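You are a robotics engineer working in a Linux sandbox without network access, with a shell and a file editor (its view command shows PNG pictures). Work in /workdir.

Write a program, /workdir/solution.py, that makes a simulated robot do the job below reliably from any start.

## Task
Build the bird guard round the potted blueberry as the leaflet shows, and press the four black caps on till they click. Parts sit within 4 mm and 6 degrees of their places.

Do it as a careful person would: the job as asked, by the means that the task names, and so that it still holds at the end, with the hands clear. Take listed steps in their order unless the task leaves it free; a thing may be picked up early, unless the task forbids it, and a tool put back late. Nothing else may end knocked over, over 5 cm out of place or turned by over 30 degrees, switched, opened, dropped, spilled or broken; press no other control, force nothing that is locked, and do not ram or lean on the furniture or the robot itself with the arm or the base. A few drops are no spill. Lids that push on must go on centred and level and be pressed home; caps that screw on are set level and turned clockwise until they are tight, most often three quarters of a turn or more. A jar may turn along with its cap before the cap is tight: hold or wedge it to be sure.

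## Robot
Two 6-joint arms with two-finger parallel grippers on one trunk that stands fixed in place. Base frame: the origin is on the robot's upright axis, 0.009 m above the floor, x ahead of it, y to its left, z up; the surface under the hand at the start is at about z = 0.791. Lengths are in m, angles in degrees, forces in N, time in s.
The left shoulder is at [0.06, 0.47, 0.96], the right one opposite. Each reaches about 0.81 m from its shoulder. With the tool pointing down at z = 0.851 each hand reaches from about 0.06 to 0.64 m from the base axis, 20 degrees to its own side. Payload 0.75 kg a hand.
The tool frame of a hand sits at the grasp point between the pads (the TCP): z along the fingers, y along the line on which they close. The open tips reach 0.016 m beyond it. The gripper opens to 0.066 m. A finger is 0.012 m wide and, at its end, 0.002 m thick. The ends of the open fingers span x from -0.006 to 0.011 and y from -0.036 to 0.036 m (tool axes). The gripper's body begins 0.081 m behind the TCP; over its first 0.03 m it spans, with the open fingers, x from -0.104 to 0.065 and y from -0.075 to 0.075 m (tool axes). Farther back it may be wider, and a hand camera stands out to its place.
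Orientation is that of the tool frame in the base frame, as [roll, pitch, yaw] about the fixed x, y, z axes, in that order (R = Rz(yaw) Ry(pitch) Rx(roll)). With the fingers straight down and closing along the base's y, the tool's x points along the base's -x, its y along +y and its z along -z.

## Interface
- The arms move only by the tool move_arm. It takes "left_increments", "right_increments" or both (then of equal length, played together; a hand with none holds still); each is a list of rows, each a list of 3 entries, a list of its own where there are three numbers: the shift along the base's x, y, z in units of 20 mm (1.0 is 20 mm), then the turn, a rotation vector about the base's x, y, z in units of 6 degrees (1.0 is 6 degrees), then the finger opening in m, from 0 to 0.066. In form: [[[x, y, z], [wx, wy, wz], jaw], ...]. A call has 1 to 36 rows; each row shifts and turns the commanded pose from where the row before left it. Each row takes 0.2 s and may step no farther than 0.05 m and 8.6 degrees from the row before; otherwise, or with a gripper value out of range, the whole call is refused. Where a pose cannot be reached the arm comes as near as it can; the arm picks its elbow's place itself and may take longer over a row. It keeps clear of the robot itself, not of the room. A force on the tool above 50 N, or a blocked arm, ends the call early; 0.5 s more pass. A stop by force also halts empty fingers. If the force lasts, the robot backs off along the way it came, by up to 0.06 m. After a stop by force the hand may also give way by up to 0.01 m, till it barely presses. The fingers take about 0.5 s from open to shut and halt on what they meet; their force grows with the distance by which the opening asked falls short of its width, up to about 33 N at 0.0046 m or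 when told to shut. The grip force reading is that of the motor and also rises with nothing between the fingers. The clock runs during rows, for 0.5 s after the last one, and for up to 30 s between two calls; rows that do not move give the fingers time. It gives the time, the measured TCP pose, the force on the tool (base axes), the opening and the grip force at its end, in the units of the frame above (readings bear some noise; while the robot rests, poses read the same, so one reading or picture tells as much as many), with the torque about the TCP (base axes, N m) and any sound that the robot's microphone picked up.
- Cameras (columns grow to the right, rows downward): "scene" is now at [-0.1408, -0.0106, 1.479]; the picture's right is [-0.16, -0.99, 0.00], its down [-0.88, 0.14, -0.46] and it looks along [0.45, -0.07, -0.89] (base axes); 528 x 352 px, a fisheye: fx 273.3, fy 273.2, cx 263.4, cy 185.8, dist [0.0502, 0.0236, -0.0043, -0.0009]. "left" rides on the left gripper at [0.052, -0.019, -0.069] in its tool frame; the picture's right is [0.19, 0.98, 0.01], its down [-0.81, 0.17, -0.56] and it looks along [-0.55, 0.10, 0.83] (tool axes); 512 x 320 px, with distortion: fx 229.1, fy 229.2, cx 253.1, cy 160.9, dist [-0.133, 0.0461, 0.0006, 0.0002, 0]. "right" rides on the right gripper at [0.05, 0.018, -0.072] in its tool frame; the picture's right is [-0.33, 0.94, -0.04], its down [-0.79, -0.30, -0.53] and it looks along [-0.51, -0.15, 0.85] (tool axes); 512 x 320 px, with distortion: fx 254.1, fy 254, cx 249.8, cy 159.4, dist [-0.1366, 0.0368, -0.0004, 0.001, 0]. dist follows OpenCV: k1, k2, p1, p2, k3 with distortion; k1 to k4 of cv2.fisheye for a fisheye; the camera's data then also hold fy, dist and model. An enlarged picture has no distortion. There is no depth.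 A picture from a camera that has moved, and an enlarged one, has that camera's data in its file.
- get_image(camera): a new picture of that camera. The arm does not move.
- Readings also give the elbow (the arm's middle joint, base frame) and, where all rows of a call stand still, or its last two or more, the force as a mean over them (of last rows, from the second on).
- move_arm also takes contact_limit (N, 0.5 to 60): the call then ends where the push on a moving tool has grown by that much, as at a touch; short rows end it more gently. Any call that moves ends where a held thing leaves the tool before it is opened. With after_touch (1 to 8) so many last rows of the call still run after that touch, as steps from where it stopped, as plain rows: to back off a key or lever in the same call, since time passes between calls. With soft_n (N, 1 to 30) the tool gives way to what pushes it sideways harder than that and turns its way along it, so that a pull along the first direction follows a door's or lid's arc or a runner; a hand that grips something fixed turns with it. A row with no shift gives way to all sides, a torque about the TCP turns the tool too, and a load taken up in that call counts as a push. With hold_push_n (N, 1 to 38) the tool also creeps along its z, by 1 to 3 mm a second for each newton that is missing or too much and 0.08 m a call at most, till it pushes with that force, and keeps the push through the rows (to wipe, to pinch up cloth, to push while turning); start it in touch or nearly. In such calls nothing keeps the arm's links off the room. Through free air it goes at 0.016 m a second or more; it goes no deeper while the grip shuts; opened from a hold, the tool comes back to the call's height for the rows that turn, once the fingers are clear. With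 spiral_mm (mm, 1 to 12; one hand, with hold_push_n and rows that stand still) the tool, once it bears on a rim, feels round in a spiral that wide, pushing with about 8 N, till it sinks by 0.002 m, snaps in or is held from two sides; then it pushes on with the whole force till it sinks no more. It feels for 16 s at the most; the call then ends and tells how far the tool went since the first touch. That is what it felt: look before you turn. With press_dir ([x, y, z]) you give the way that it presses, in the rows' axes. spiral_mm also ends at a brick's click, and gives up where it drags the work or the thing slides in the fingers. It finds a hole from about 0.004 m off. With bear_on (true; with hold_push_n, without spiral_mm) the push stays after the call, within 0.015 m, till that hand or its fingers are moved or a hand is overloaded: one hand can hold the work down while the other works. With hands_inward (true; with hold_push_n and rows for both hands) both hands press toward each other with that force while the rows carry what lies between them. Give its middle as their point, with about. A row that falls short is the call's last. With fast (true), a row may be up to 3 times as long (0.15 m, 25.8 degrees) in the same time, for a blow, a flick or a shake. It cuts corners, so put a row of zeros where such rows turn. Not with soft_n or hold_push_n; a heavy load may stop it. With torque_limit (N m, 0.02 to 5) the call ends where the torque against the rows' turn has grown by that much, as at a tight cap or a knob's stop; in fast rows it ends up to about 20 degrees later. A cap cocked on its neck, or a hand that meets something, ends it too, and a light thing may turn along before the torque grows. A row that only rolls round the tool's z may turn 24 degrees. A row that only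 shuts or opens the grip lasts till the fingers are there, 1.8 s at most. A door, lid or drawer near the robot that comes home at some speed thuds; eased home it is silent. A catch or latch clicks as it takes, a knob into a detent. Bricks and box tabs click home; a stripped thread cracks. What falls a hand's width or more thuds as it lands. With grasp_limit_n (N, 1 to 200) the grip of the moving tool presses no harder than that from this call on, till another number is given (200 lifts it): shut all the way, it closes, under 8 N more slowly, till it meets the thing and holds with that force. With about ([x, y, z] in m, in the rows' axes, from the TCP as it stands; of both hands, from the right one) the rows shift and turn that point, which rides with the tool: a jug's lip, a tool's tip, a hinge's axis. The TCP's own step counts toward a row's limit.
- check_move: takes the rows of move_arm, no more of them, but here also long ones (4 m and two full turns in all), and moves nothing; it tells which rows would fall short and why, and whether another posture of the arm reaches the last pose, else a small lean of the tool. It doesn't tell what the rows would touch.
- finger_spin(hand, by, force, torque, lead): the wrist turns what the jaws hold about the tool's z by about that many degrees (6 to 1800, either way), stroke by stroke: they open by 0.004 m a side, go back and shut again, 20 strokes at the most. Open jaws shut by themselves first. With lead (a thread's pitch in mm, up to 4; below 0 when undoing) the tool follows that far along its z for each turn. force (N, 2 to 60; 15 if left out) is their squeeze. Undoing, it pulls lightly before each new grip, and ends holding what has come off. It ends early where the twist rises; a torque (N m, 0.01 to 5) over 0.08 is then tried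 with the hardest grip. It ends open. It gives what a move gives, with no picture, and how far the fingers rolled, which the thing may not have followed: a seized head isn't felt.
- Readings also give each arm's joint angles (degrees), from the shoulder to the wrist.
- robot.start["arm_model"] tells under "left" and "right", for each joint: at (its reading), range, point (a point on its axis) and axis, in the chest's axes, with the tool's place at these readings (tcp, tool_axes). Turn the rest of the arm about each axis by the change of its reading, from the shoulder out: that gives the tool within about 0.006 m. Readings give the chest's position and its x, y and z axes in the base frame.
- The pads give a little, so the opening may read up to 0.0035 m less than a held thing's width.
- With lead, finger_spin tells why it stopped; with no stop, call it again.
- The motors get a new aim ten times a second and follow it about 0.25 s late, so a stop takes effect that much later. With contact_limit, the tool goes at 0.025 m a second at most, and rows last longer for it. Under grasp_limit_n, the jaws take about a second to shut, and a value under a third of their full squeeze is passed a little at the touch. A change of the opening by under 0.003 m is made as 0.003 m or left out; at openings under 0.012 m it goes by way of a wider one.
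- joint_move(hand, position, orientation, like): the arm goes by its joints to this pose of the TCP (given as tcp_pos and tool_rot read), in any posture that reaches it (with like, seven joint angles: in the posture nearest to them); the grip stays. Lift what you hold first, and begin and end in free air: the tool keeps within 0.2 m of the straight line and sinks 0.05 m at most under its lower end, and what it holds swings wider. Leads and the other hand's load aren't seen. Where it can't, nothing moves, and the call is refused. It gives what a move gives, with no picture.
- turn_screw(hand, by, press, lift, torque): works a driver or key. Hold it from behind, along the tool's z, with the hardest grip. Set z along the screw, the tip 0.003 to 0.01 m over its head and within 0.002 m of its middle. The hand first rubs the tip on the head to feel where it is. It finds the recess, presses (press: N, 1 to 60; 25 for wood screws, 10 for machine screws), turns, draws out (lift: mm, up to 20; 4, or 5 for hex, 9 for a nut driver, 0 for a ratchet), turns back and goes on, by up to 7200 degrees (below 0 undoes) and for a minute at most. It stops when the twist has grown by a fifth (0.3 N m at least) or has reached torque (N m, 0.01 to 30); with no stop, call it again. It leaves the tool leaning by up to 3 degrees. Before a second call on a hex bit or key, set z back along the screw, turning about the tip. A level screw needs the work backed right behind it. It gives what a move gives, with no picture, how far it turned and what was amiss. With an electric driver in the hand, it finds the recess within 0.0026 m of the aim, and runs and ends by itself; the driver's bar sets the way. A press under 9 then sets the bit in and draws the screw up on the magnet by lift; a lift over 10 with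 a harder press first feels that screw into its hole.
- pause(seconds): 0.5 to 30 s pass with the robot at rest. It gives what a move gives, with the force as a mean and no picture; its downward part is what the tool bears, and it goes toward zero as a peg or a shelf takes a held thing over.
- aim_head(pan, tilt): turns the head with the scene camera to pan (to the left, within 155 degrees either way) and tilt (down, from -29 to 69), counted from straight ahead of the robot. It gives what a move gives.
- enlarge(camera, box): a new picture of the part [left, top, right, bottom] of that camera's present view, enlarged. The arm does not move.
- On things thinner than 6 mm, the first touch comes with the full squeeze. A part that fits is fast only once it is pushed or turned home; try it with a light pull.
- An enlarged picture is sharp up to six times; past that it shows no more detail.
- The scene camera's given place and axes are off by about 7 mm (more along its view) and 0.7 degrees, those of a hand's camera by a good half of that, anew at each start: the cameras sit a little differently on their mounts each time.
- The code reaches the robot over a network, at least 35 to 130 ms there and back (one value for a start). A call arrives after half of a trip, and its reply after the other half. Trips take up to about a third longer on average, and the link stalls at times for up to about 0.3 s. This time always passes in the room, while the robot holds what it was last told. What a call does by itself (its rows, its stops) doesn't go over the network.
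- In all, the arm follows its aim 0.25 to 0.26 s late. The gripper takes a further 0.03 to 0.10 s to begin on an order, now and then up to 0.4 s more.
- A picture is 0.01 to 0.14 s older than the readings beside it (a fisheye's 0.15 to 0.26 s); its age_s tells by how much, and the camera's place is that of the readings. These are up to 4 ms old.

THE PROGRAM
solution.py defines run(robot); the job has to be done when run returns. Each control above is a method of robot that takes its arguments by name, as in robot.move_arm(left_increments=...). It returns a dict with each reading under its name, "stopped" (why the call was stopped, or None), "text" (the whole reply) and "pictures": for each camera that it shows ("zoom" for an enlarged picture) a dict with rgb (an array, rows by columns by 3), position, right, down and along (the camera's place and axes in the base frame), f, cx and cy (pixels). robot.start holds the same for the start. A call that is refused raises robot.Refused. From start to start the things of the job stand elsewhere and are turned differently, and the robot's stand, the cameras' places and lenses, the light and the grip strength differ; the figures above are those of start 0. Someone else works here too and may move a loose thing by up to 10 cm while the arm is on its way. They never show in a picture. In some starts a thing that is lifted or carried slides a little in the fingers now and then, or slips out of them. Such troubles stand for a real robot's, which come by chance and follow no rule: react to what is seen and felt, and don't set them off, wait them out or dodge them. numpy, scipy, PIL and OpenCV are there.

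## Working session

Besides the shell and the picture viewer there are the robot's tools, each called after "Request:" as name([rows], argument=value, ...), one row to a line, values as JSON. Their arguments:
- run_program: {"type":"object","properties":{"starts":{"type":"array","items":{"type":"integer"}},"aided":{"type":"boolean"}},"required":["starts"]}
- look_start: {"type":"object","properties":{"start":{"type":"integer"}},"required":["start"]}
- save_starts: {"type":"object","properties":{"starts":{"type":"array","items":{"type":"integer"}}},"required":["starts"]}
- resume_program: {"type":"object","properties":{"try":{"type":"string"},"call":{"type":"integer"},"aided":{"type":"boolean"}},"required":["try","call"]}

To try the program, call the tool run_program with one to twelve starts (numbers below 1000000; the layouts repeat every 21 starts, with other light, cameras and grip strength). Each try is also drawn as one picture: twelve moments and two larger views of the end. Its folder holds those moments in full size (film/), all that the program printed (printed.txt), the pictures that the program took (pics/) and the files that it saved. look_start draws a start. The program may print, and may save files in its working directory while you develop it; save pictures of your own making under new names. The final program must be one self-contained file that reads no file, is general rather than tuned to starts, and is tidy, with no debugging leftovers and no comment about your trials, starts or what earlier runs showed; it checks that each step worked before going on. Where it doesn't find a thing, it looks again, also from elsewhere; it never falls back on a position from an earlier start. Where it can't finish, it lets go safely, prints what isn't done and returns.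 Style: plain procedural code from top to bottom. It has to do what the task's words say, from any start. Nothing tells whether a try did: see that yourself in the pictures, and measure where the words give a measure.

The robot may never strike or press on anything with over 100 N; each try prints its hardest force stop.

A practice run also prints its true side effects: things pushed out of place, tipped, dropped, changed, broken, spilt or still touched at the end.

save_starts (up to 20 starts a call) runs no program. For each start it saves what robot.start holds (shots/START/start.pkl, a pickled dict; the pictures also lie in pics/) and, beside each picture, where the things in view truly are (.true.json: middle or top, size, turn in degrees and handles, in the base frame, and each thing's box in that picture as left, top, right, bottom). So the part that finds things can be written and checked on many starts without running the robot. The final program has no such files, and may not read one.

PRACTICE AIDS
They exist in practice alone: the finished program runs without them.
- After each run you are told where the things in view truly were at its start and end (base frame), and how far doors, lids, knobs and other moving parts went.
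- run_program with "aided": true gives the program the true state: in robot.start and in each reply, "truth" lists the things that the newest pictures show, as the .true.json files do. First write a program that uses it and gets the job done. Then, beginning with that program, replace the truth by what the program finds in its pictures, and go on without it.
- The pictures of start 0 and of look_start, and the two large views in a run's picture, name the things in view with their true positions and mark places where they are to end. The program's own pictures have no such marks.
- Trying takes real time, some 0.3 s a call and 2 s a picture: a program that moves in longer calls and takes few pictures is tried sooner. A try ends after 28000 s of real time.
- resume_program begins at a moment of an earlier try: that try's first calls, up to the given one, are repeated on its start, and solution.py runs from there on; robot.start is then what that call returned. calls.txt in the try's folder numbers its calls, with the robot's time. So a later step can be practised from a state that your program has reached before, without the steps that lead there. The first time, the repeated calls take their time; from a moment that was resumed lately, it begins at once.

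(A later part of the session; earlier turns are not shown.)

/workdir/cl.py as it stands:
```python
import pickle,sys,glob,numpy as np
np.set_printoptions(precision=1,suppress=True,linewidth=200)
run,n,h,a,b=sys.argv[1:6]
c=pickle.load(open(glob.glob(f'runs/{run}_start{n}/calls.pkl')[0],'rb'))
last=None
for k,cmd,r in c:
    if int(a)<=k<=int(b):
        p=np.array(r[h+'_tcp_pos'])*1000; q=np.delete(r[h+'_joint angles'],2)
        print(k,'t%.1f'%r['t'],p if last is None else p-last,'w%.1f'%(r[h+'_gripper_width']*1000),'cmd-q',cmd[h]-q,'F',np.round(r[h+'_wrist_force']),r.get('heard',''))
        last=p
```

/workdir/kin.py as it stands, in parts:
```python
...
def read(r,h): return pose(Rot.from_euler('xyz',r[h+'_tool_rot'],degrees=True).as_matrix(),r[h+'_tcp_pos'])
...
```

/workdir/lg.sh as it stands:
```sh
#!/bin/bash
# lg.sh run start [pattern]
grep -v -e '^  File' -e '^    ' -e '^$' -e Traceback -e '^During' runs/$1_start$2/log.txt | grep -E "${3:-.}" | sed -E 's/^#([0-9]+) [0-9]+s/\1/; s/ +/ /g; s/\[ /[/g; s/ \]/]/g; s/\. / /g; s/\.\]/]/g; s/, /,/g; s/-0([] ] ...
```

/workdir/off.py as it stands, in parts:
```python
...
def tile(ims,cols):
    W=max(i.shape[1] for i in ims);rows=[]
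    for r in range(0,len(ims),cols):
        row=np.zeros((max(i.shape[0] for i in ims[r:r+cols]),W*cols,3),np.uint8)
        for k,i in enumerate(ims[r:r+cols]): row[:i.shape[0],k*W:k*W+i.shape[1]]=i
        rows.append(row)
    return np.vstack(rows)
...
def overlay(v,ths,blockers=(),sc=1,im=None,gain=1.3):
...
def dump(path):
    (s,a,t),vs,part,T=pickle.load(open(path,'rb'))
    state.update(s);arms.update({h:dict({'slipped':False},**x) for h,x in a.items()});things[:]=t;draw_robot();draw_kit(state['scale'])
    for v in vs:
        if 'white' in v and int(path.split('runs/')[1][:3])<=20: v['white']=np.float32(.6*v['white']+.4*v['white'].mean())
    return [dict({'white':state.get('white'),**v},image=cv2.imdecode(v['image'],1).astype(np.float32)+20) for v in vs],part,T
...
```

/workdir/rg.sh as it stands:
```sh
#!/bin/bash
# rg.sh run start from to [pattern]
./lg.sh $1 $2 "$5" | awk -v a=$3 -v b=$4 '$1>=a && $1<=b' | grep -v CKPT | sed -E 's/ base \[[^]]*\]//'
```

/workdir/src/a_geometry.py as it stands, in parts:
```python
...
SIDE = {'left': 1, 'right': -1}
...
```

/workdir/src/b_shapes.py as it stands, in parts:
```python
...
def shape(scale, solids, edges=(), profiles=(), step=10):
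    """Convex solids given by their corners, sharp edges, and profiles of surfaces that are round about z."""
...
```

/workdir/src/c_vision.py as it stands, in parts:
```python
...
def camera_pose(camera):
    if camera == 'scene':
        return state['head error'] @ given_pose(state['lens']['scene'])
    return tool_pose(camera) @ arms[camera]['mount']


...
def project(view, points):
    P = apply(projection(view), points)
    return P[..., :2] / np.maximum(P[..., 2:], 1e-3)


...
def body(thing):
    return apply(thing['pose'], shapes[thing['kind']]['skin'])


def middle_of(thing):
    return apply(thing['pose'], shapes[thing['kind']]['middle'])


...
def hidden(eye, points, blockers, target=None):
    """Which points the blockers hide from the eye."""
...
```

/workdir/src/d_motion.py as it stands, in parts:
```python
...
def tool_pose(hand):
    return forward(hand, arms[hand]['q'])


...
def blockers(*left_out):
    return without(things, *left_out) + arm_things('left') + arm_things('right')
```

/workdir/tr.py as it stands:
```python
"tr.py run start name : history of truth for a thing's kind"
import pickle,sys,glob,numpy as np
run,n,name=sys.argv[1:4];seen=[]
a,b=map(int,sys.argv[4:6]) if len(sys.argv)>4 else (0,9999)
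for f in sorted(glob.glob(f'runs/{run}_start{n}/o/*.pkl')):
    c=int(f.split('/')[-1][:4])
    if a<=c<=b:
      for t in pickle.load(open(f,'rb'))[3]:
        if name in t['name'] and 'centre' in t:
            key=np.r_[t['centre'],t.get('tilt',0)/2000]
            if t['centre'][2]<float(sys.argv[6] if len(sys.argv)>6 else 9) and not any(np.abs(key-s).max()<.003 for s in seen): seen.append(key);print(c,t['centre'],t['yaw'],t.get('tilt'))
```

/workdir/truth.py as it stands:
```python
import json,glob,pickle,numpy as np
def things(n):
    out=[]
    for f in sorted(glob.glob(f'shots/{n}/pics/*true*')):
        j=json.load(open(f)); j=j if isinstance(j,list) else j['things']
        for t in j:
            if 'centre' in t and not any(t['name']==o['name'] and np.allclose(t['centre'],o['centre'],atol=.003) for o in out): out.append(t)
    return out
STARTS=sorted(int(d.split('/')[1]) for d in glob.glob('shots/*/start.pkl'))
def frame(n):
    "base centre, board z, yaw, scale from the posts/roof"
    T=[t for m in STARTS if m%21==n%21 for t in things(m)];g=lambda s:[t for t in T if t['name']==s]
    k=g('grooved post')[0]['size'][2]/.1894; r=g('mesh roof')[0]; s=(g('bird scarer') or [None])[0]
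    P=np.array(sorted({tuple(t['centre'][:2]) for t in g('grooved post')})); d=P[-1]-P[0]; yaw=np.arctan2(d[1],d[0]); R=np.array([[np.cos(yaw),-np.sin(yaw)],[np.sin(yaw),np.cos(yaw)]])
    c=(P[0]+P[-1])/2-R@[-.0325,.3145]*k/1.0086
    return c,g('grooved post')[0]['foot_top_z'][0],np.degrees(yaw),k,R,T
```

Request:
run_program(starts=[43,55,56,70,61,62,42,67,51,54,57,44], aided=true)

```text
start 43: the program ran to its end; ended at 947 s after 618 calls; force stops 0; side effects: none; picture: runs/024_start43/film.png
truly, at the start (base frame, m): grooved post middle [0.557, 0.333, 0.908], turned -179.0 degrees; mesh panel middle [0.574, 0.213, 0.883], turned -85.0 degrees; grooved post middle [0.484, 0.327, 0.908], turned 95.0 degrees; mesh panel middle [0.523, 0.209, 0.883], turned -85.0 degrees; grooved post middle [0.411, 0.321, 0.908], turned 95.0 degrees; mesh panel middle [0.47, 0.205, 0.883], turned -85.0 degrees; grooved post middle [0.338, 0.316, 0.908], turned 95.0 degrees; mesh panel middle [0.422, 0.201, 0.883], turned -85.0 degrees; little saucer middle [0.376, -0.149, 0.819], turned -85.0 degrees; potted blueberry middle [0.383, -0.26, 0.887], turned -85.0 degrees; mesh roof middle [0.54, -0.248, 0.826], turned -85.0 degrees; bird scarer middle [0.55, -0.12, 0.848], turned -85.0 degrees; post cap middle [0.289, 0.04, 0.809], turned -142.0 degrees; post cap middle [0.339, 0.129, 0.822], turned 147.0 degrees; post cap middle [0.297, 0.286, 0.822], turned -160.0 degrees; post cap middle [0.707, 0.153, 0.809], turned 20.0 degrees
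truly, at the end (base frame, m): grooved post middle [0.533, 0.104, 0.914], turned -168.0 degrees; mesh panel middle [0.549, 0.033, 0.916], turned -78.0 degrees; grooved post middle [0.42, -0.069, 0.914], turned 102.0 degrees; mesh panel middle [0.492, -0.054, 0.916], turned -168.0 degrees; grooved post middle [0.39, 0.074, 0.914], turned -168.0 degrees; mesh panel middle [0.462, 0.089, 0.916], turned 12.0 degrees; grooved post middle [0.563, -0.039, 0.914], turned -78.0 degrees; mesh panel middle [0.406, 0.002, 0.916], turned -78.0 degrees; little saucer middle [0.476, 0.017, 0.824], turned 132.0 degrees; potted blueberry middle [0.475, 0.017, 0.897], turned -33.0 degrees; mesh roof middle [0.476, 0.016, 1.008], turned 12.0 degrees; bird scarer middle [0.476, 0.016, 1.035], turned -79.0 degrees; post cap middle [0.563, -0.039, 1.014], turned -89.0 degrees; post cap middle [0.533, 0.104, 1.014], turned 94.0 degrees; post cap middle [0.42, -0.069, 1.014], turned 171.0 degrees; post cap middle [0.39, 0.074, 1.014], turned -27.0 degrees
The bird guard is built, and all four caps have clicked.

start 55: the program ran to its end; ended at 1420 s after 774 calls; force stops 0; side effects: none; picture: runs/024_start55/film.png
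truly, at the start (base frame, m): grooved post middle [0.606, 0.208, 0.902], turned 84.0 degrees; mesh panel middle [0.597, 0.093, 0.878], turned -96.0 degrees; grooved post middle [0.537, 0.215, 0.902], turned 84.0 degrees; mesh panel middle [0.549, 0.098, 0.878], turned -96.0 degrees; grooved post middle [0.467, 0.222, 0.902], turned 84.0 degrees; mesh panel middle [0.501, 0.103, 0.878], turned -96.0 degrees; grooved post middle [0.398, 0.229, 0.902], turned 84.0 degrees; mesh panel middle [0.457, 0.107, 0.878], turned -96.0 degrees; little saucer middle [0.354, -0.211, 0.817], turned -96.0 degrees; potted blueberry middle [0.334, -0.394, 0.882], turned -59.0 degrees; mesh roof middle [0.491, -0.332, 0.824], turned -96.0 degrees; bird scarer middle [0.522, -0.214, 0.844], turned -96.0 degrees; post cap middle [0.408, 0.057, 0.82], turned 159.0 degrees; post cap middle [0.443, 0.281, 0.808], turned 30.0 degrees; post cap middle [0.319, 0.181, 0.808], turned -112.0 degrees; guard board middle [0.465, -0.087, 0.813], turned -96.0 degrees
truly, at the end (base frame, m): grooved post middle [0.424, -0.01, 0.908], turned 77.0 degrees; mesh panel middle [0.408, -0.078, 0.909], turned -103.0 degrees; grooved post middle [0.527, -0.177, 0.908], turned 77.0 degrees; mesh panel middle [0.544, -0.11, 0.909], turned -103.0 degrees; grooved post middle [0.392, -0.145, 0.908], turned 77.0 degrees; mesh panel middle [0.46, -0.161, 0.909], turned 167.0 degrees; grooved post middle [0.559, -0.042, 0.908], turned 77.0 degrees; mesh panel middle [0.492, -0.027, 0.909], turned -13.0 degrees; little saucer middle [0.476, -0.094, 0.822], turned 161.0 degrees; potted blueberry middle [0.475, -0.096, 0.891], turned 7.0 degrees; mesh roof middle [0.475, -0.092, 0.997], turned -14.0 degrees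; bird scarer middle [0.522, -0.214, 0.844], turned -96.0 degrees; post cap middle [0.527, -0.177, 1.002], turned -113.0 degrees; post cap middle [0.559, -0.042, 1.002], turned 117.0 degrees; post cap middle [0.392, -0.145, 1.002], turned 169.0 degrees; post cap middle [0.727, 0.034, 0.808], turned -41.0 degrees
Setback: no hand can take the cap to its place.
Setback: no hand can take the cap to its place.
Setback: no hand can take the cap to its place.
Setback: no hand can take the cap to its place.
Setback: no hand can take the cap to its place.
Setback: no hand can take the cap to its place.
Setback: the cap is not seen where it should be.
Setback: no hand can take the cap to its place.
FAILED RuntimeError('too many')

start 56: the program ran to its end; ended at 969 s after 686 calls; force stops 0; side effects: none; picture: runs/024_start56/film.png
truly, at the start (base frame, m): grooved post middle [0.618, 0.21, 0.917], turned 90.0 degrees; mesh panel middle [0.624, 0.091, 0.892], turned -90.0 degrees; grooved post middle [0.546, 0.21, 0.917], turned 90.0 degrees; mesh panel middle [0.575, 0.091, 0.892], turned -90.0 degrees; grooved post middle [0.474, 0.21, 0.917], turned 90.0 degrees; mesh panel middle [0.525, 0.091, 0.892], turned -90.0 degrees; grooved post middle [0.402, 0.211, 0.917], turned 90.0 degrees; mesh panel middle [0.475, 0.092, 0.892], turned -90.0 degrees; little saucer middle [0.4, -0.246, 0.83], turned -90.0 degrees; potted blueberry middle [0.398, -0.356, 0.897], turned -90.0 degrees; mesh roof middle [0.553, -0.357, 0.837], turned -90.0 degrees; bird scarer middle [0.573, -0.233, 0.858], turned -90.0 degrees; post cap middle [0.384, 0.037, 0.833], turned 65.0 degrees; post cap middle [0.681, 0.124, 0.82], turned 119.0 degrees; post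 cap middle [0.312, 0.023, 0.821], turned 64.0 degrees; post cap middle [0.391, 0.271, 0.82], turned 102.0 degrees
truly, at the end (base frame, m): grooved post middle [0.471, -0.014, 0.923], turned 67.0 degrees; mesh panel middle [0.443, -0.079, 0.925], turned -113.0 degrees; grooved post middle [0.414, -0.146, 0.923], turned 66.0 degrees; mesh panel middle [0.574, -0.137, 0.925], turned -113.0 degrees; grooved post middle [0.546, -0.203, 0.923], turned -24.0 degrees; mesh panel middle [0.479, -0.173, 0.925], turned 157.0 degrees; grooved post middle [0.603, -0.071, 0.923], turned -23.0 degrees; mesh panel middle [0.537, -0.042, 0.925], turned -24.0 degrees; little saucer middle [0.508, -0.108, 0.835], turned -23.0 degrees; potted blueberry middle [0.508, -0.108, 0.907], turned -43.0 degrees; mesh roof middle [0.508, -0.108, 1.015], turned -113.0 degrees; bird scarer middle [0.508, -0.108, 1.042], turned -115.0 degrees; post cap middle [0.603, -0.071, 1.021], turned -111.0 degrees; post cap middle [0.471, -0.014, 1.021], turned 85.0 degrees; post cap middle [0.546, -0.203, 1.021], turned 72.0 degrees; post cap middle [0.414, -0.146, 1.021], turned 35.0 degrees
The bird guard is built, and all four caps have clicked.

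start 70: the program ran to its end; ended at 1047 s after 517 calls; force stops 1, the hardest at 57 N; side effects: none; picture: runs/024_start70/film.png
truly, at the start (base frame, m): grooved post middle [0.568, 0.324, 0.907], turned 88.0 degrees; mesh panel middle [0.568, 0.204, 0.882], turned -92.0 degrees; grooved post middle [0.496, 0.327, 0.907], turned -92.0 degrees; mesh panel middle [0.518, 0.206, 0.882], turned -92.0 degrees; grooved post middle [0.423, 0.33, 0.907], turned 91.0 degrees; mesh panel middle [0.468, 0.208, 0.882], turned -92.0 degrees; grooved post middle [0.351, 0.333, 0.907], turned 88.0 degrees; mesh panel middle [0.417, 0.21, 0.882], turned -92.0 degrees; little saucer middle [0.332, -0.128, 0.818], turned -92.0 degrees; potted blueberry middle [0.288, -0.318, 0.886], turned 113.0 degrees; mesh roof middle [0.482, -0.246, 0.825], turned -92.0 degrees; bird scarer middle [0.506, -0.121, 0.847], turned -92.0 degrees; post cap middle [0.271, 0.321, 0.809], turned 44.0 degrees; post cap middle [0.254, 0.146, 0.808], turned -112.0 degrees; bottle cap middle [0.375, 0.73, 1.117], turned -116.0 degrees; full water bottle middle [0.375, 0.73, 0.959], turned -116.0 degrees
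truly, at the end (base frame, m): grooved post middle [0.568, 0.324, 0.907], turned 88.0 degrees; mesh panel middle [0.568, 0.204, 0.882], turned -92.0 degrees; grooved post middle [0.496, 0.327, 0.907], turned -92.0 degrees; mesh panel middle [0.518, 0.206, 0.882], turned -92.0 degrees; grooved post middle [0.423, 0.33, 0.907], turned 91.0 degrees; mesh panel middle [0.468, 0.208, 0.882], turned -92.0 degrees; grooved post middle [0.351, 0.333, 0.907], turned 88.0 degrees; mesh panel middle [0.417, 0.21, 0.882], turned -92.0 degrees; little saucer middle [0.451, 0.018, 0.824], turned -160.0 degrees; potted blueberry middle [0.246, -0.447, 0.822], turned -43.0 degrees; mesh roof middle [0.482, -0.246, 0.825], turned -92.0 degrees; bird scarer middle [0.506, -0.121, 0.847], turned -92.0 degrees; post cap middle [0.271, 0.321, 0.809], turned 44.0 degrees; post cap middle [0.254, 0.146, 0.808], turned -112.0 degrees; guard board middle [0.439, 0.008, 0.813], turned -92.0 degrees; guard base middle [0.451, 0.019, 0.825], turned -85.0 degrees
truly, parts that move: small spray bottle trigger turns from 0 (shut) to 20 (open) degrees: -0 at the start, -0 to -0 on the way, -0 at the end
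Setback: no loose plant is to be found.
Setback: no loose plant is to be found.
Setback: no loose plant is to be found.
Setback: no loose plant is to be found.
Setback: no loose plant is to be found.
Setback: no loose plant is to be found.
Setback: no loose plant is to be found.
Setback: no loose plant is to be found.
FAILED RuntimeError('too many')

start 61: the program ran to its end; ended at 951 s after 613 calls; force stops 0; side effects: none; picture: runs/024_start61/film.png
truly, at the start (base frame, m): grooved post middle [0.57, 0.325, 0.918], turned 89.0 degrees; mesh panel middle [0.575, 0.205, 0.892], turned -91.0 degrees; grooved post middle [0.497, 0.327, 0.918], turned 175.0 degrees; mesh panel middle [0.522, 0.206, 0.892], turned -91.0 degrees; grooved post middle [0.424, 0.328, 0.918], turned 89.0 degrees; mesh panel middle [0.474, 0.207, 0.892], turned -91.0 degrees; grooved post middle [0.352, 0.329, 0.918], turned 89.0 degrees; mesh panel middle [0.424, 0.208, 0.892], turned -91.0 degrees; little saucer middle [0.343, -0.133, 0.829], turned -91.0 degrees; potted blueberry middle [0.321, -0.314, 0.897], turned -131.0 degrees; mesh roof middle [0.497, -0.247, 0.836], turned -91.0 degrees; bird scarer middle [0.518, -0.122, 0.858], turned -91.0 degrees; post cap middle [0.305, 0.08, 0.832], turned 112.0 degrees; post cap middle [0.629, 0.29, 0.82], turned 66.0 degrees; post cap middle [0.266, 0.011, 0.819], turned 174.0 degrees; guard board middle [0.448, 0.006, 0.824], turned -91.0 degrees
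truly, at the end (base frame, m): grooved post middle [0.514, 0.092, 0.923], turned 98.0 degrees; mesh panel middle [0.524, 0.019, 0.925], turned -83.0 degrees; grooved post middle [0.533, -0.052, 0.923], turned -172.0 degrees; mesh panel middle [0.46, -0.062, 0.925], turned -173.0 degrees; grooved post middle [0.389, -0.071, 0.923], turned 98.0 degrees; mesh panel middle [0.442, 0.082, 0.925], turned 8.0 degrees; grooved post middle [0.37, 0.073, 0.923], turned -172.0 degrees; mesh panel middle [0.38, 0.001, 0.925], turned -83.0 degrees; little saucer middle [0.452, 0.012, 0.835], turned -164.0 degrees; potted blueberry middle [0.449, 0.011, 0.906], turned -83.0 degrees; mesh roof middle [0.45, 0.01, 1.017], turned -173.0 degrees; bird scarer middle [0.45, 0.01, 1.044], turned -83.0 degrees; post cap middle [0.514, 0.092, 1.023], turned 89.0 degrees; post cap middle [0.37, 0.073, 1.023], turned -164.0 degrees; post cap middle [0.389, -0.071, 1.023], turned 107.0 degrees; post cap middle [0.533, -0.052, 1.023], turned -101.0 degrees
truly, parts that move: small spray bottle trigger turns from 0 (shut) to 20 (open) degrees: -0 at the start, -0 to -0 on the way, -0 at the end
Setback: the roof is not seen where it should be.
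The bird guard is built, and all four caps have clicked.

start 62: the simulator could not run this start; take another

start 42: the program ran to its end; ended at 973 s after 652 calls; force stops 0; side effects: none; picture: runs/024_start42/film.png
truly, at the start (base frame, m): grooved post middle [0.589, 0.303, 0.899], turned 94.0 degrees; mesh panel middle [0.605, 0.186, 0.874], turned -86.0 degrees; grooved post middle [0.519, 0.298, 0.899], turned 94.0 degrees; mesh panel middle [0.556, 0.183, 0.874], turned -86.0 degrees; grooved post middle [0.448, 0.293, 0.899], turned 94.0 degrees; mesh panel middle [0.507, 0.179, 0.874], turned -86.0 degrees; grooved post middle [0.377, 0.287, 0.899], turned 94.0 degrees; mesh panel middle [0.439, 0.162, 0.874], turned -73.0 degrees; little saucer middle [0.41, -0.162, 0.812], turned -86.0 degrees; potted blueberry middle [0.416, -0.27, 0.879], turned -86.0 degrees; mesh roof middle [0.568, -0.26, 0.82], turned -86.0 degrees; bird scarer middle [0.578, -0.136, 0.84], turned -86.0 degrees; post cap middle [0.392, 0.055, 0.815], turned -99.0 degrees; post cap middle [0.331, 0.321, 0.803], turned -55.0 degrees; post cap middle [0.404, 0.379, 0.803], turned -27.0 degrees; post cap middle [0.316, 0.161, 0.803], turned -123.0 degrees
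truly, at the end (base frame, m): grooved post middle [0.55, 0.059, 0.905], turned 111.0 degrees; mesh panel middle [0.575, -0.008, 0.906], turned -70.0 degrees; grooved post middle [0.417, 0.009, 0.905], turned 110.0 degrees; mesh panel middle [0.534, -0.099, 0.906], turned -160.0 degrees; grooved post middle [0.467, -0.124, 0.905], turned 21.0 degrees; mesh panel middle [0.484, 0.034, 0.906], turned -159.0 degrees; grooved post middle [0.6, -0.074, 0.905], turned -69.0 degrees; mesh panel middle [0.442, -0.057, 0.906], turned -69.0 degrees; little saucer middle [0.509, -0.033, 0.818], turned -32.0 degrees; potted blueberry middle [0.507, -0.033, 0.888], turned -35.0 degrees; mesh roof middle [0.508, -0.034, 0.995], turned -69.0 degrees; bird scarer middle [0.508, -0.034, 1.022], turned -134.0 degrees; post cap middle [0.55, 0.059, 1.001], turned 90.0 degrees; post cap middle [0.417, 0.009, 1.001], turned 170.0 degrees; post cap middle [0.467, -0.124, 1.001], turned 177.0 degrees; post cap middle [0.6, -0.074, 1.001], turned -136.0 degrees
The bird guard is built, and all four caps have clicked.

start 67: the program ran to its end; ended at 1018 s after 741 calls; force stops 0; side effects: none; picture: runs/024_start67/film.png
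truly, at the start (base frame, m): grooved post middle [0.601, 0.34, 0.91], turned 90.0 degrees; mesh panel middle [0.608, 0.223, 0.886], turned -90.0 degrees; grooved post middle [0.53, 0.34, 0.91], turned 90.0 degrees; mesh panel middle [0.559, 0.223, 0.886], turned -90.0 degrees; grooved post middle [0.459, 0.34, 0.91], turned -86.0 degrees; mesh panel middle [0.51, 0.222, 0.886], turned -90.0 degrees; grooved post middle [0.388, 0.339, 0.91], turned 90.0 degrees; mesh panel middle [0.457, 0.222, 0.886], turned -90.0 degrees; little saucer middle [0.39, -0.112, 0.824], turned -90.0 degrees; potted blueberry middle [0.389, -0.221, 0.89], turned -90.0 degrees; mesh roof middle [0.542, -0.221, 0.831], turned -90.0 degrees; bird scarer middle [0.56, -0.097, 0.852], turned -90.0 degrees; post cap middle [0.458, 0.404, 0.815], turned -76.0 degrees; post cap middle [0.684, 0.324, 0.815], turned -133.0 degrees; post cap middle [0.397, 0.379, 0.814], turned 20.0 degrees; guard board middle [0.489, 0.025, 0.819], turned -90.0 degrees
truly, at the end (base frame, m): grooved post middle [0.573, -0.017, 0.916], turned 8.0 degrees; mesh panel middle [0.563, 0.053, 0.918], turned -81.0 degrees; grooved post middle [0.553, 0.124, 0.916], turned 98.0 degrees; mesh panel middle [0.423, 0.032, 0.918], turned -82.0 degrees; grooved post middle [0.432, -0.037, 0.916], turned -82.0 degrees; mesh panel middle [0.504, -0.027, 0.918], turned -171.0 degrees; grooved post middle [0.412, 0.103, 0.916], turned -172.0 degrees; mesh panel middle [0.484, 0.113, 0.918], turned 8.0 degrees; little saucer middle [0.492, 0.044, 0.829], turned -62.0 degrees; potted blueberry middle [0.492, 0.042, 0.9], turned -41.0 degrees; mesh roof middle [0.542, -0.217, 0.831], turned -88.0 degrees; bird scarer middle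 [0.557, -0.093, 0.852], turned -88.0 degrees; post cap middle [0.458, 0.404, 0.815], turned -76.0 degrees; post cap middle [0.667, 0.244, 0.815], turned -140.0 degrees; post cap middle [0.684, 0.324, 0.815], turned -133.0 degrees; post cap middle [0.397, 0.38, 0.814], turned 20.0 degrees
Setback: the left hand missed the panel.
Stopped, since twenty attempts were not enough. Not fitted: panel, roof, cap, cap, cap, cap, scarer.

start 51: the simulator could not run this start; take another

start 54: the program ran to its end; ended at 951 s after 650 calls; force stops 0; side effects: none; picture: runs/024_start54/film.png
truly, at the start (base frame, m): grooved post middle [0.59, 0.227, 0.918], turned 85.0 degrees; mesh panel middle [0.583, 0.104, 0.892], turned -95.0 degrees; grooved post middle [0.516, 0.233, 0.918], turned 85.0 degrees; mesh panel middle [0.532, 0.108, 0.892], turned -95.0 degrees; grooved post middle [0.442, 0.24, 0.918], turned 85.0 degrees; mesh panel middle [0.48, 0.113, 0.892], turned -95.0 degrees; grooved post middle [0.368, 0.246, 0.918], turned 82.0 degrees; mesh panel middle [0.429, 0.117, 0.892], turned -95.0 degrees; little saucer middle [0.328, -0.226, 0.827], turned -95.0 degrees; potted blueberry middle [0.317, -0.339, 0.897], turned -95.0 degrees; mesh roof middle [0.476, -0.354, 0.835], turned -95.0 degrees; bird scarer middle [0.507, -0.227, 0.856], turned -95.0 degrees; post cap middle [0.329, 0.227, 0.83], turned 101.0 degrees; post cap middle [0.348, 0.034, 0.83], turned 158.0 degrees; post cap middle [0.27, 0.002, 0.817], turned 173.0 degrees; post cap middle [0.319, 0.154, 0.83], turned 29.0 degrees
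truly, at the end (base frame, m): grooved post middle [0.401, -0.009, 0.924], turned 167.0 degrees; mesh panel middle [0.385, -0.081, 0.926], turned -103.0 degrees; grooved post middle [0.513, -0.187, 0.924], turned 77.0 degrees; mesh panel middle [0.441, -0.171, 0.926], turned 167.0 degrees; grooved post middle [0.368, -0.154, 0.924], turned -13.0 degrees; mesh panel middle [0.53, -0.115, 0.926], turned -103.0 degrees; grooved post middle [0.546, -0.041, 0.924], turned 77.0 degrees; mesh panel middle [0.474, -0.025, 0.926], turned -13.0 degrees; little saucer middle [0.457, -0.098, 0.833], turned 112.0 degrees; potted blueberry middle [0.456, -0.096, 0.907], turned -48.0 degrees; mesh roof middle [0.459, -0.099, 1.019], turned -103.0 degrees; bird scarer middle [0.459, -0.099, 1.047], turned -104.0 degrees; post cap middle [0.401, -0.009, 1.026], turned 155.0 degrees; post cap middle [0.513, -0.187, 1.026], turned -127.0 degrees; post cap middle [0.368, -0.154, 1.026], turned -149.0 degrees; post cap middle [0.546, -0.041, 1.026], turned 94.0 degrees
The bird guard is built, and all four caps have clicked.

start 57: the program ran to its end; ended at 782 s after 452 calls; force stops 0; side effects: none; picture: runs/024_start57/film.png
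truly, at the start (base frame, m): grooved post middle [0.526, 0.231, 0.902], turned 86.0 degrees; mesh panel middle [0.532, 0.109, 0.877], turned -91.0 degrees; grooved post middle [0.453, 0.232, 0.902], turned 89.0 degrees; mesh panel middle [0.481, 0.11, 0.877], turned -91.0 degrees; grooved post middle [0.379, 0.233, 0.902], turned 89.0 degrees; mesh panel middle [0.43, 0.111, 0.877], turned -91.0 degrees; grooved post middle [0.306, 0.233, 0.902], turned 89.0 degrees; mesh panel middle [0.375, 0.111, 0.877], turned -91.0 degrees; little saucer middle [0.3, -0.233, 0.812], turned -91.0 degrees; potted blueberry middle [0.29, -0.41, 0.881], turned -119.0 degrees; mesh roof middle [0.455, -0.348, 0.82], turned -91.0 degrees; bird scarer middle [0.476, -0.221, 0.841], turned -91.0 degrees; post cap middle [0.262, 0.031, 0.816], turned 57.0 degrees; post cap middle [0.537, 0.298, 0.803], turned -130.0 degrees; post cap middle [0.326, 0.036, 0.816], turned 79.0 degrees; post cap middle [0.22, -0.048, 0.803], turned 106.0 degrees
truly, at the end (base frame, m): grooved post middle [0.371, -0.019, 0.908], turned 179.0 degrees; mesh panel middle [0.444, -0.02, 0.91], turned 0.0 degrees; grooved post middle [0.369, -0.165, 0.908], turned -1.0 degrees; mesh panel middle [0.481, 0.11, 0.877], turned -91.0 degrees; grooved post middle [0.515, -0.167, 0.908], turned -1.0 degrees; mesh panel middle [0.517, -0.094, 0.91], turned -91.0 degrees; grooved post middle [0.518, -0.021, 0.908], turned 89.0 degrees; mesh panel middle [0.443, -0.166, 0.91], turned 179.0 degrees; little saucer middle [0.443, -0.093, 0.818], turned -101.0 degrees; potted blueberry middle [0.441, -0.091, 0.891], turned -49.0 degrees; mesh roof middle [0.455, -0.348, 0.82], turned -91.0 degrees; bird scarer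 middle [0.476, -0.221, 0.841], turned -91.0 degrees; post cap middle [0.262, 0.031, 0.816], turned 57.0 degrees; post cap middle [0.537, 0.298, 0.803], turned -130.0 degrees; post cap middle [0.326, 0.036, 0.816], turned 79.0 degrees; post cap middle [0.22, -0.048, 0.803], turned 106.0 degrees
Setback: the panel is not seen where it should be.
Setback: the panel is not seen where it should be.
Setback: the panel is not seen where it should be.
Setback: the panel is not seen where it should be.
Setback: the panel is not seen where it should be.
Setback: the panel is not seen where it should be.
Setback: the panel is not seen where it should be.
Setback: the panel is not seen where it should be.
FAILED RuntimeError('too many')

start 44: the program ran to its end; ended at 973 s after 741 calls; force stops 0; side effects: none; picture: runs/024_start44/film.png
truly, at the start (base frame, m): grooved post middle [0.523, 0.187, 0.908], turned 91.0 degrees; mesh panel middle [0.532, 0.069, 0.883], turned -89.0 degrees; grooved post middle [0.451, 0.186, 0.908], turned -90.0 degrees; mesh panel middle [0.482, 0.068, 0.883], turned -89.0 degrees; grooved post middle [0.379, 0.185, 0.908], turned 91.0 degrees; mesh panel middle [0.433, 0.067, 0.883], turned -89.0 degrees; grooved post middle [0.308, 0.184, 0.908], turned -2.0 degrees; mesh panel middle [0.383, 0.067, 0.883], turned -89.0 degrees; little saucer middle [0.314, -0.273, 0.82], turned -89.0 degrees; potted blueberry middle [0.314, -0.383, 0.887], turned -89.0 degrees; mesh roof middle [0.469, -0.381, 0.827], turned -89.0 degrees; bird scarer middle [0.486, -0.256, 0.848], turned -89.0 degrees; post cap middle [0.231, 0.226, 0.811], turned 77.0 degrees; post cap middle [0.322, 0.225, 0.811], turned -45.0 degrees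; post cap middle [0.311, 0.061, 0.823], turned -120.0 degrees; post cap middle [0.219, 0.063, 0.811], turned -109.0 degrees
truly, at the end (base frame, m): grooved post middle [0.38, -0.206, 0.914], turned 91.0 degrees; mesh panel middle [0.379, -0.134, 0.916], turned -89.0 degrees; grooved post middle [0.378, -0.062, 0.914], turned -179.0 degrees; mesh panel middle [0.451, -0.061, 0.916], turned -179.0 degrees; grooved post middle [0.524, -0.204, 0.914], turned 91.0 degrees; mesh panel middle [0.523, -0.132, 0.916], turned -89.0 degrees; grooved post middle [0.522, -0.06, 0.914], turned 1.0 degrees; mesh panel middle [0.453, -0.205, 0.916], turned -179.0 degrees; little saucer middle [0.452, -0.133, 0.826], turned -130.0 degrees; potted blueberry middle [0.451, -0.134, 0.897], turned -28.0 degrees; mesh roof middle [0.451, -0.134, 1.006], turned 1.0 degrees; bird scarer middle [0.451, -0.134, 1.033], turned -91.0 degrees; post cap middle [0.38, -0.206, 1.012], turned 106.0 degrees; post cap middle [0.378, -0.062, 1.012], turned 30.0 degrees; post cap middle [0.525, -0.204, 1.012], turned -87.0 degrees; post cap middle [0.522, -0.06, 1.012], turned -137.0 degrees
The bird guard is built, and all four caps have clicked.
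```

```bash
cd /workdir; W=140 ./rg.sh 024 70 95 135 'plant|!!|plan |survey' | head -12; python3 tr.py 024 70 blueberry 0 200; echo; W=140 ./lg.sh 024 57 'match panel|plan |survey|SETB' | tail -32 | head -10;  echo; W=140 ./lg.sh 024 67 'to seat|!!|plan |survey|SETB|took|NOT' | awk '$1>395' | sed -E 's/ base \[[^]]*\]//' | head -24
```

```text
118 survey ro76 po87 po76 po76 po71 pa89 pa86 pa78 pa79 sc77 ca85 ca72
126 search left plant []
128 search left plant []
130 search left plant []
132 search left plant []
134 search right plant []
135 search right plant []
65 [0.288, -0.318, 0.886] 113.0 0
139 [0.252, -0.327, 0.885] 89.0 25
146 [0.247, -0.45, 0.823] -45.0 92

379 survey ro68 pa98 pa63 sc70 ca94 ca91 ca89 ca89
379 plan left seat 1.9 grip [0 -41.2 145.1] t65 [[16,35,82,73,66,-111],[71,35,68,-68,67,94]]
382 match panel sl 0.39 [0 0 0 0 0 0] err [49 6.1 -0.7] lean 0.5/2
382 SETBACK the panel is not seen where it should be ['advance','carry_on','take','match']
389 survey ro68 pa98 pa62 sc71 ca95 ca92 ca91 ca88
389 plan left seat 1.9 grip [0 -41.2 145.1] t65 [[16,35,82,73,66,-111],[71,35,68,-68,67,94]]
392 match panel sl 0.38 [0 0 0 0 0 0] err [49 6.1 -0.7] lean 0.5/2
392 SETBACK the panel is not seen where it should be ['advance','carry_on','take','match']
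399 survey ro68 pa98 pa62 sc70 ca95 ca91 ca90 ca88
399 plan left seat 1.9 grip [0 -41.2 145.1] t65 [[16,35,82,73,66,-111],[71,35,68,-68,67,94]]

398 to seat [0.3 2 -130.2 0.5 -0.1 -0.1] err [3.8 5.9 -1.2] lean 0.5/0
404 to seat [0.3 0.7 0.3 0.1 0 -0.2] err [1.6 4.2 -0.6] lean 0.1/0
404 plan left seat 0.6 grip [0 -2.1 141.9] t45 [[14,14,106,55,58,-107],[52,25,80,-46,59,79]]
411 took left panel True width 2.7 32.9 [0.1 0 -0.6 0.2 -0.2 0.3]
414 plan left seat 0.9 grip [-0.1 -0.6 144.1] t43 [[52,25,79,-43,58,77]]
420 to seat [1.5 -3.4 -180 0 -1.2 0.9] err [2.4 6.8 -3.3] lean 1.2/1
428 to seat [-0.1 2.3 -177.5 0.2 0.2 -0.7] err [2.2 4.3 -0.9] lean 0.3/1
439 to seat [1.2 1.5 -129.8 0.4 -0.1 0.2] err [2.5 4.3 -0.6] lean 0.4/0
445 to seat [0.5 0.5 0.1 -0.2 -0.1 0] err [2.3 3.5 -0.4] lean 0.2/0
453 survey ro69 pa66 sc73 ca86 ca63
453 plan left seat 0.3 grip [0 -2.1 141.9] t45 [[8,29,82,51,70,-102],[40,22,85,42,46,-65]]
456 took left panel False width 16.7 0.1 
456 plan left seat 0.3 grip [0 -2.1 141.9] t45 [[8,28,83,50,66,-103],[40,22,85,42,46,-65]]
464 took left panel True width 3.1 33.3 [-1.6 -0.3 -1.4 0.3 -0.5 1.1]
467 plan left seat 0.3 grip [-0.8 0.1 142.2] t45 [[40,23,84,42,46,-65]]
473 to seat [-4.2 -4.3 -168 0.4 -0.3 1.5] err [1.4 7.9 -8.3] lean 0.5/1
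483 to seat [-0.5 0 -174.6 -0.2 -0.1 0] err [2.3 7.9 -6.7] lean 0.2/1
492 to seat [0.8 1.3 -132.3 0 -0.1 -0.2] err [2.2 7.1 -5.1] lean 0.1/1
499 to seat [0 1.9 4.5 0.3 0 -0.4] err [2.8 0.8 -4.9] lean 0.3/0
499 NOT SEATED panel
499 plan left seat 0.8 grip [0 -2.1 141.9] t45 [[40,21,87,43,43,-65],[40,21,86,42,44,-64]]
508 took left panel True width 2.7 33.0 [0.7 0.7 1.4 0.3 0.2 0.2]
513 plan left seat 0.3 grip [-0.8 1.4 144.3] t45 [[41,21,85,41,44,-63]]
518 to seat [-2.1 -1.6 -174.7 -0.2 0 -0.3] err [1.8 8.2 -6.7] lean 0.2/2
```

```bash
cd /workdir && W=170 ./rg.sh 024 70 60 146 'survey|!!' ; W=150 ./rg.sh 024 57 60 380 'survey|^7[0-9] match panel|SETB' ; W=150 ./rg.sh 024 67 60 100 'survey|base|calib' | head -8; python3 tr.py 024 67 "guard board" 0 900; cat > t58.py <<'EOF'
exec(open('off.py').read())
ims=[]
for f,c,r in (('runs/024_start70/o/0065_survey.pkl',[0.288, -0.318, 0.886],170),('runs/024_start57/o/0389_survey.pkl',[.481,.11,.877],170),('runs/024_start67/o/0453_survey.pkl',[.51,.222,.886],170)):
    (v,),_,T=dump(f);p=project(v,np.array(c)).astype(int);print(p)
    ims.append(overlay(v,things,things)[max(0,p[1]-r):p[1]+r,p[0]-r:p[0]+r])
cv2.imwrite('v/a.png',tile(ims,3))
EOF
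python3 t58.py
```

```text
65 survey sa90 ro76 po87 po76 po76 po70 pa89 pa85 pa77 pa79 sc78 ca83 ca64
118 survey ro76 po87 po76 po76 po71 pa89 pa86 pa78 pa79 sc77 ca85 ca72
136 !! None ["left hand out of reach,approached as far as the arm can: row 21 (row 21: the arm would meet the robot's body; short by 0.006 m and 2.0 degrees)"]
138 !! stopped in row 18 (right hand): the force on the tool passed its limit at 57 N (the readings are from after the stop); the commanded pose is now the measured one [
65 survey sa86 pl83 ro68 po86 po81 po79 po75 pa92 pa83 pa88 pa93 sc79 ca94 ca92 ca91
371 SETBACK the panel is not seen where it should be ['advance','sits','measure','match']
379 survey ro68 pa98 pa63 sc70 ca94 ca91 ca89 ca89
60 calibration n 22 k 1.0120 rms*10 [3 2 2.9 0.6 0.7 0.6] [530.7 30.4 815.5] [0.1 0 0 -1.6 0 7] [-0.2 -0.6 0 2 -2.2 0.9]
66 survey sa91 pl81 ro63 po85 po83 po76 po75 pa78 pa73 pa78 pa78 sc74
75 match base sl 0.78 [-0.9 -0.3 -0.1 -0.2 -0.2 0.2] 
78 took left base True width 35.7 32.8 [0.5 0.2 -0.6 -0.1 0 0.2]
97 to seat [-3.1 2.6 -19.8 0.7 1.4 0] err [2.5 4.5 -0.6] lean 1.6/2
75 [0.489, 0.025, 0.819] -90.0 0
[1289  723]
[630 495]
[479 443]
```

View /workdir/v/a.png

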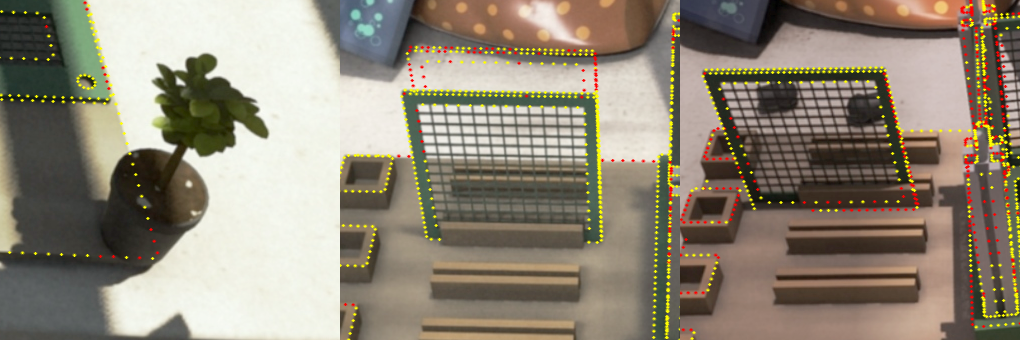

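```bash
cd /workdir && W=150 ./rg.sh 024 67 300 400 'survey|SETB|took|plan|match panel s[lr]* 0.[0-9]* .*err|!!' ; python3 tr.py 024 67 "mesh panel" 0 460 0.89;python3 tr.py 024 67 "mesh roof" 0 900; python3 tr.py 024 67 "guard base" 0 900;  W=150 ./rg.sh 024 57 362 372; ls runs/024_start57/o | grep 037
```

```text
308 SETBACK the left hand missed the panel ['advance','carry_on','take']
316 survey ro69 pa76 pa77 pa82 sc74 ca79 ca65
316 plan left seat 2.4 grip [0 -40.1 140.8] t65 [[2,45,63,67,80,-103],[22,36,65,67,59,-87]]
319 match panel sl 0.61 [12.4 2.1 0.3 0.3 -5 0.5] err [4.1 6.6 1] lean 3.9/4
319 took left panel False width 17.0 0.0 
319 plan left seat 2.4 grip [0 -40.1 140.8] t65 [[2,43,67,68,76,-109],[22,36,65,67,59,-87]]
322 match panel sl 0.64 [2.7 0.3 -0.4 0.1 -0.8 0.1] err [5.8 6.8 0.5] lean 4.7/4
326 took left panel True width 3.1 33.3 [0.8 2 -0.1 -0.2 -1 0.1]
329 match panel sl 0.68 [-2.6 -4.1 -3 -1.4 0.7 0.5] err [1.9 6.5 -2.7] lean 5.2/5
329 plan left seat 6.0 grip [-0.7 -38.8 144.5] t64 [[22,37,62,64,60,-84]]
352 plan left hand over 3.0 grip [0 -19.4 142.2] t35 [[14,22,86,37,66,-88],[42,4,92,29,62,-57]]
355 match panel sl 0.71 [4.5 0.3 -8.5 -1.2 2.2 -0.8] err [4.1 5.1 -7.9] lean 2.6/4
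355 took left panel False width 16.7 0.2 
355 plan left hand over 3.0 grip [0 -19.4 142.2] t35 [[13,26,82,38,69,-89],[42,4,92,29,62,-57]]
358 match panel sl 0.78 [10.2 1.6 0.3 0.4 -4.3 0.2] err [9 6.1 -7.6] lean 2.1/4
358 took left panel False width 16.7 0.0 
358 plan left hand over 3.0 grip [0 -19.4 142.2] t35 [[13,24,86,38,65,-91],[42,4,92,29,62,-57]]
361 match panel sl 0.74 [-12.3 -1.9 0.1 -0.5 4.9 -0.1] err [2.8 4.8 -7.6] lean 3.2/4
361 took left panel False width 16.7 0.0 
361 plan left hand over 3.0 grip [0 -19.4 142.2] t35 [[13,26,82,38,70,-88],[42,4,92,29,62,-57]]
364 match panel sl 0.78 [10.5 1.7 0.1 0.4 -4.3 0] err [8 6 -7.4] lean 1.5/4
364 took left panel False width 16.7 0.0 
364 plan left hand over 3.0 grip [0 -19.4 142.2] t35 [[13,24,85,38,65,-91],[42,4,92,29,62,-57]]
367 match panel sl 0.75 [-1.9 0.2 -0.2 0.2 0.8 0.4] err [7.1 5.9 -7.6] lean 0.7/4
370 took left panel True width 3.1 33.5 [0.3 0.4 -1.3 -0.1 -0.6 0.7]
373 match panel sl 0.67 [-0.9 -0.9 -0.6 -0.5 0.2 0.9] err [2.3 5.8 -7.8] lean 1.5/0
373 plan left hand over 3.1 grip [-0.4 -18.8 141.7] t34 [[42,5,92,28,63,-56]]
378 match panel slr 0.64 [-0.2 4.6 5.1 2.5 0 -0.3] err [3.5 4.7 0.6] lean 2.4/3
382 took right panel True width 2.7 33.3 [0.3 -0.2 -0.9 0 0.3 0.1]
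384 plan right seat 1.7 grip [0.3 -22.1 139.9] t65 [[59,29,78,-71,48,90]]
66 [0.608, 0.223, 0.886] -90.0 2
66 [0.559, 0.223, 0.886] -90.0 2
66 [0.51, 0.222, 0.886] -90.0 2
66 [0.457, 0.222, 0.886] -90.0 1
316 [0.549, 0.252, 0.886] -89.0 4
316 [0.452, 0.222, 0.886] -89.0 3
66 [0.542, -0.221, 0.831] -90.0 0
467 [0.542, -0.217, 0.831] -88.0 0
71 [0.527, 0.026, 0.831] -90.0 0
86 [0.498, 0.041, 0.831] -83.0 0
467 [0.492, 0.044, 0.831] -82.0 0
367 match panel lr 0.88 [0.1 -0.3 0.9 0 0 -0.3] 
367 to seat [0 0.4 -135.4 -0.3 0 -0.1] err [2.5 3.9 -1.6] lean 0.3/0
371 match panel 0.02 [0 0 0 0 0 0] 
371 SETBACK the panel is not seen where it should be ['advance','sits','measure','match']
0371_panel.pkl
0379_survey.jpg
0379_survey.pkl
```

```bash
cd /workdir && W=150 ./rg.sh 024 67 66 72 'match'; W=150 ./rg.sh 024 67 295 308; python3 cl.py 024 67 left 298 309; cat > t59.py <<'EOF'
exec(open('off.py').read())
f=[f for f in sorted(glob.glob('runs/024_start67/o/030*_panel.pkl'))][0]
vs,part,T=dump(f);print(f,[ (t['centre'],t['tilt']) for t in T if t['name']=='mesh panel'][:4],middle_of(part))
vs2,p2,T=dump('runs/024_start57/o/0371_panel.pkl');print(len(vs2),[(h,tool_pose(h)[:3,3],camera_pose(h)[:3,3]) for h in SIDE],middle_of(p2))
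for c in SIDE: print(np.mean(hidden(camera_pose(c)[:3,3],body(p2),blockers())),np.mean(hidden(camera_pose(c)[:3,3],body(p2),blockers(p2))))
EOF
python3 t59.py; cp $(ls runs/024_start67/o/030*_panel.jpg | head -1) v/a.jpg; python3 -c "
import cv2;i=cv2.imread('/workdir/v/a.jpg');print(i.shape);cv2.imwrite('/workdir/v/a.jpg',cv2.resize(i,None,fx=1000/i.shape[1],fy=1000/i.shape[1],interpolation=cv2.INTER_AREA))"
```

```text
71 match panel slr 0.67 [-2.5 -1.2 -6.8 -1.7 3.5 -1.2] err [-1.3 2.9 -6.9] lean 1.8/1
71 match panel slr 0.64 [4.1 0.9 -3.2 -1.2 1.6 -1] err [1 4.7 -2.7] lean 2.3/2
71 match panel slr 0.50 [0.7 2.8 -0.8 1.3 0 1.9] err [-3.9 3.8 0] lean 1.5/2
71 match panel slr 0.73 [3.6 -0.6 -3.8 -1.2 0.6 -1.3] err [0.3 5.1 -2.9] lean 2.2/2
298 match panel slr 0.65 [0.3 -0.1 0.1 0 -0.1 -0.1] err [3.7 4.6 0.5] lean 4.5/4
308 SETBACK the left hand missed the panel ['advance','carry_on','take']
299 t460.7 [554.4 277.9 989.6] w17.0 cmd-q [ 0.1 -0.2 -0.4  0.4  0.3  0. ] F [-1.  1.  3.] 
300 t462.1 [  2.5 -15.9 -15.1] w17.0 cmd-q [-0.1  0.5  0.2 -0.6 -0.1  0.4] F [-1.  1. 12.] 
301 t463.1 [ 1.1  0.1 -0.7] w17.0 cmd-q [-0.2  0.2  0.3 -1.1  0.   1. ] F [-5. -1. 15.] 
302 t464.1 [ 0.5  1.5 -0.8] w17.3 cmd-q [-0.   0.1  0.5 -0.9  0.   0.6] F [-4. -1. 18.] 
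303 t465.2 [-0.4  0.   0. ] w17.3 cmd-q [-0.   0.1  0.5 -0.7 -0.2  0.4] F [-3. -1. 20.] 
304 t466.2 [-0.3  0.  -0.1] w17.3 cmd-q [-0.   0.1  0.5 -0.6 -0.3  0.6] F [-7. -1. 22.] 
305 t467.2 [ 0.5  0.3 -0.2] w17.3 cmd-q [-0.   0.1  0.6 -0.5 -0.2  0.3] F [-3.  1. 27.] 
306 t468.2 [1.4 0.5 1.6] w0.0 cmd-q [ 0.1 -0.2  0.5 -0.2 -0.1 -1. ] F [-6. -1. 28.] 
307 t469.3 [-1.5 -0.7 -1.5] w17.3 cmd-q [-0.  -0.2  0.4  0.  -0.1  0.2] F [-2. -0. 27.] 
308 t471.1 [-11.   23.    4.2] w17.0 cmd-q [ 0.  -3.8 -2.4  3.8  0.6 -0.9] F [ 3. -1. -7.] 
309 t476.8 [-317.   181.9  243.7] w17.0 cmd-q [ 7.3  1.  -4.6 -5.4  0.1  4.6] F [ 4. -1.  4.] 
(800, 1000, 3)Traceback (most recent call last):
  File "/workdir/t59.py", line 2, in <module>
    f=[f for f in sorted(glob.glob('runs/024_start67/o/030*_panel.pkl'))][0]
      ~~~~~~~~~~~~~~~~~~~~~~~~~~~~~~~~~~~~~~~~~~~~~~~~~~~~~~~~~~~~~~~~~~~^^^
IndexError: list index out of range
ls: cannot access 'runs/024_start67/o/030*_panel.jpg': No such file or directory
cp: missing destination file operand after 'v/a.jpg'
Try 'cp --help' for more information.
```

View /workdir/v/a.jpg

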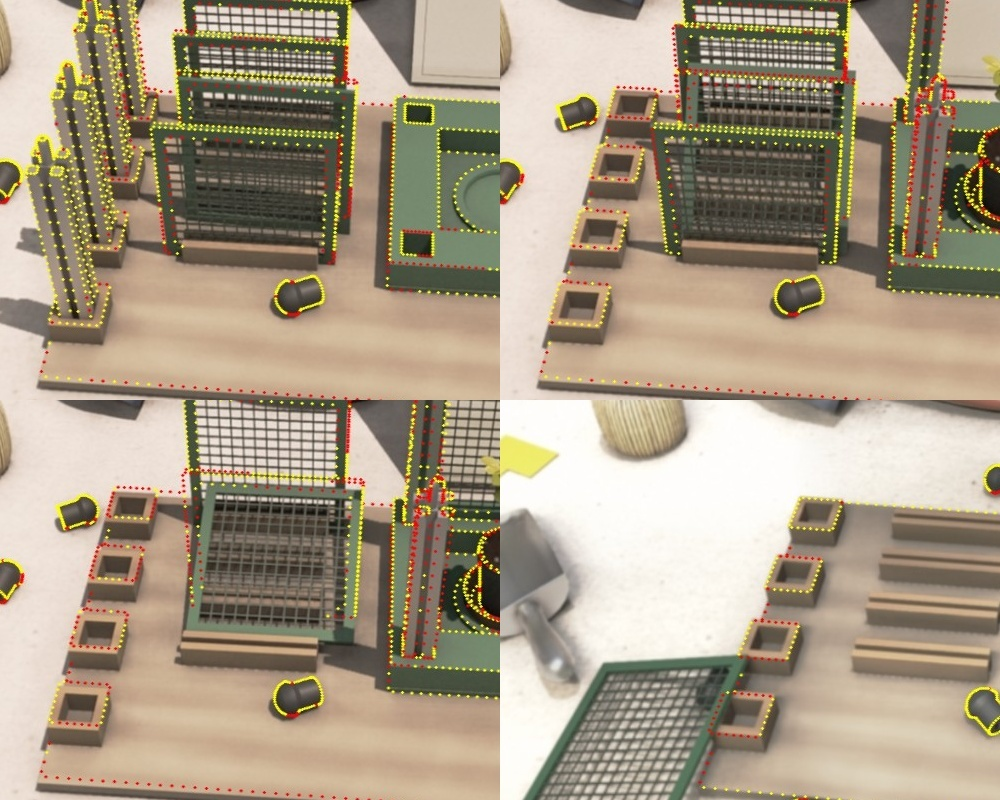

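```bash
cd /workdir && sed -i 's/030\*_panel/0298_panel/' t59.py && python3 t59.py; W=150 ./rg.sh 024 67 280 298 'plan'; cat > sh.py <<'EOF'
"sh.py width files.. : stack pictures into v/a.jpg"
import cv2,sys,numpy as np
w=int(sys.argv[1]);L=[cv2.imread(f) for f in sys.argv[2:]]
cv2.imwrite('/workdir/v/a.jpg',np.vstack([cv2.resize(i,(w,i.shape[0]*w//i.shape[1]),interpolation=cv2.INTER_AREA) for i in L]),[1,92])
EOF
rm v/a.jpg; python3 sh.py 1100 runs/024_start67/o/0298_panel.jpg; python3 cl.py 024 67 left 294 299
```

```text
runs/024_start67/o/0298_panel.pkl [([0.608, 0.224, 0.886], 4), ([0.558, 0.223, 0.886], 4), ([0.509, 0.223, 0.886], 4), ([0.456, 0.222, 0.886], 0)] [0.56 0.23 0.89]
0 [('left', array([ 0.39, -0.02,  1.06]), array([ 0.3 , -0.03,  1.04])), ('right', array([ 0.48, -0.16,  1.11]), array([ 0.46, -0.25,  1.11]))] [ 0.45 -0.02  0.91]
0.84375 0.75
0.6875 0.4409722222222222
290 plan left seat 2.4 grip [0 -40.1 140.8] t65 [[3,33,83,68,73,-111],[22,36,65,67,59,-87]]
294 plan left seat 2.4 grip [0 -40.1 140.8] t65 [[3,31,86,70,70,-116],[22,36,65,67,59,-87]]
295 t458.6 [ 553.6  281.8 1002.1] w17.0 cmd-q [-0.2 -2.2  0.1  0.5 -0.1 -0. ] F [15. -1. -2.] 
299 t460.7 [  0.8  -3.9 -12.5] w17.0 cmd-q [ 0.1 -0.2 -0.4  0.4  0.3  0. ] F [-1.  1.  3.] 
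```

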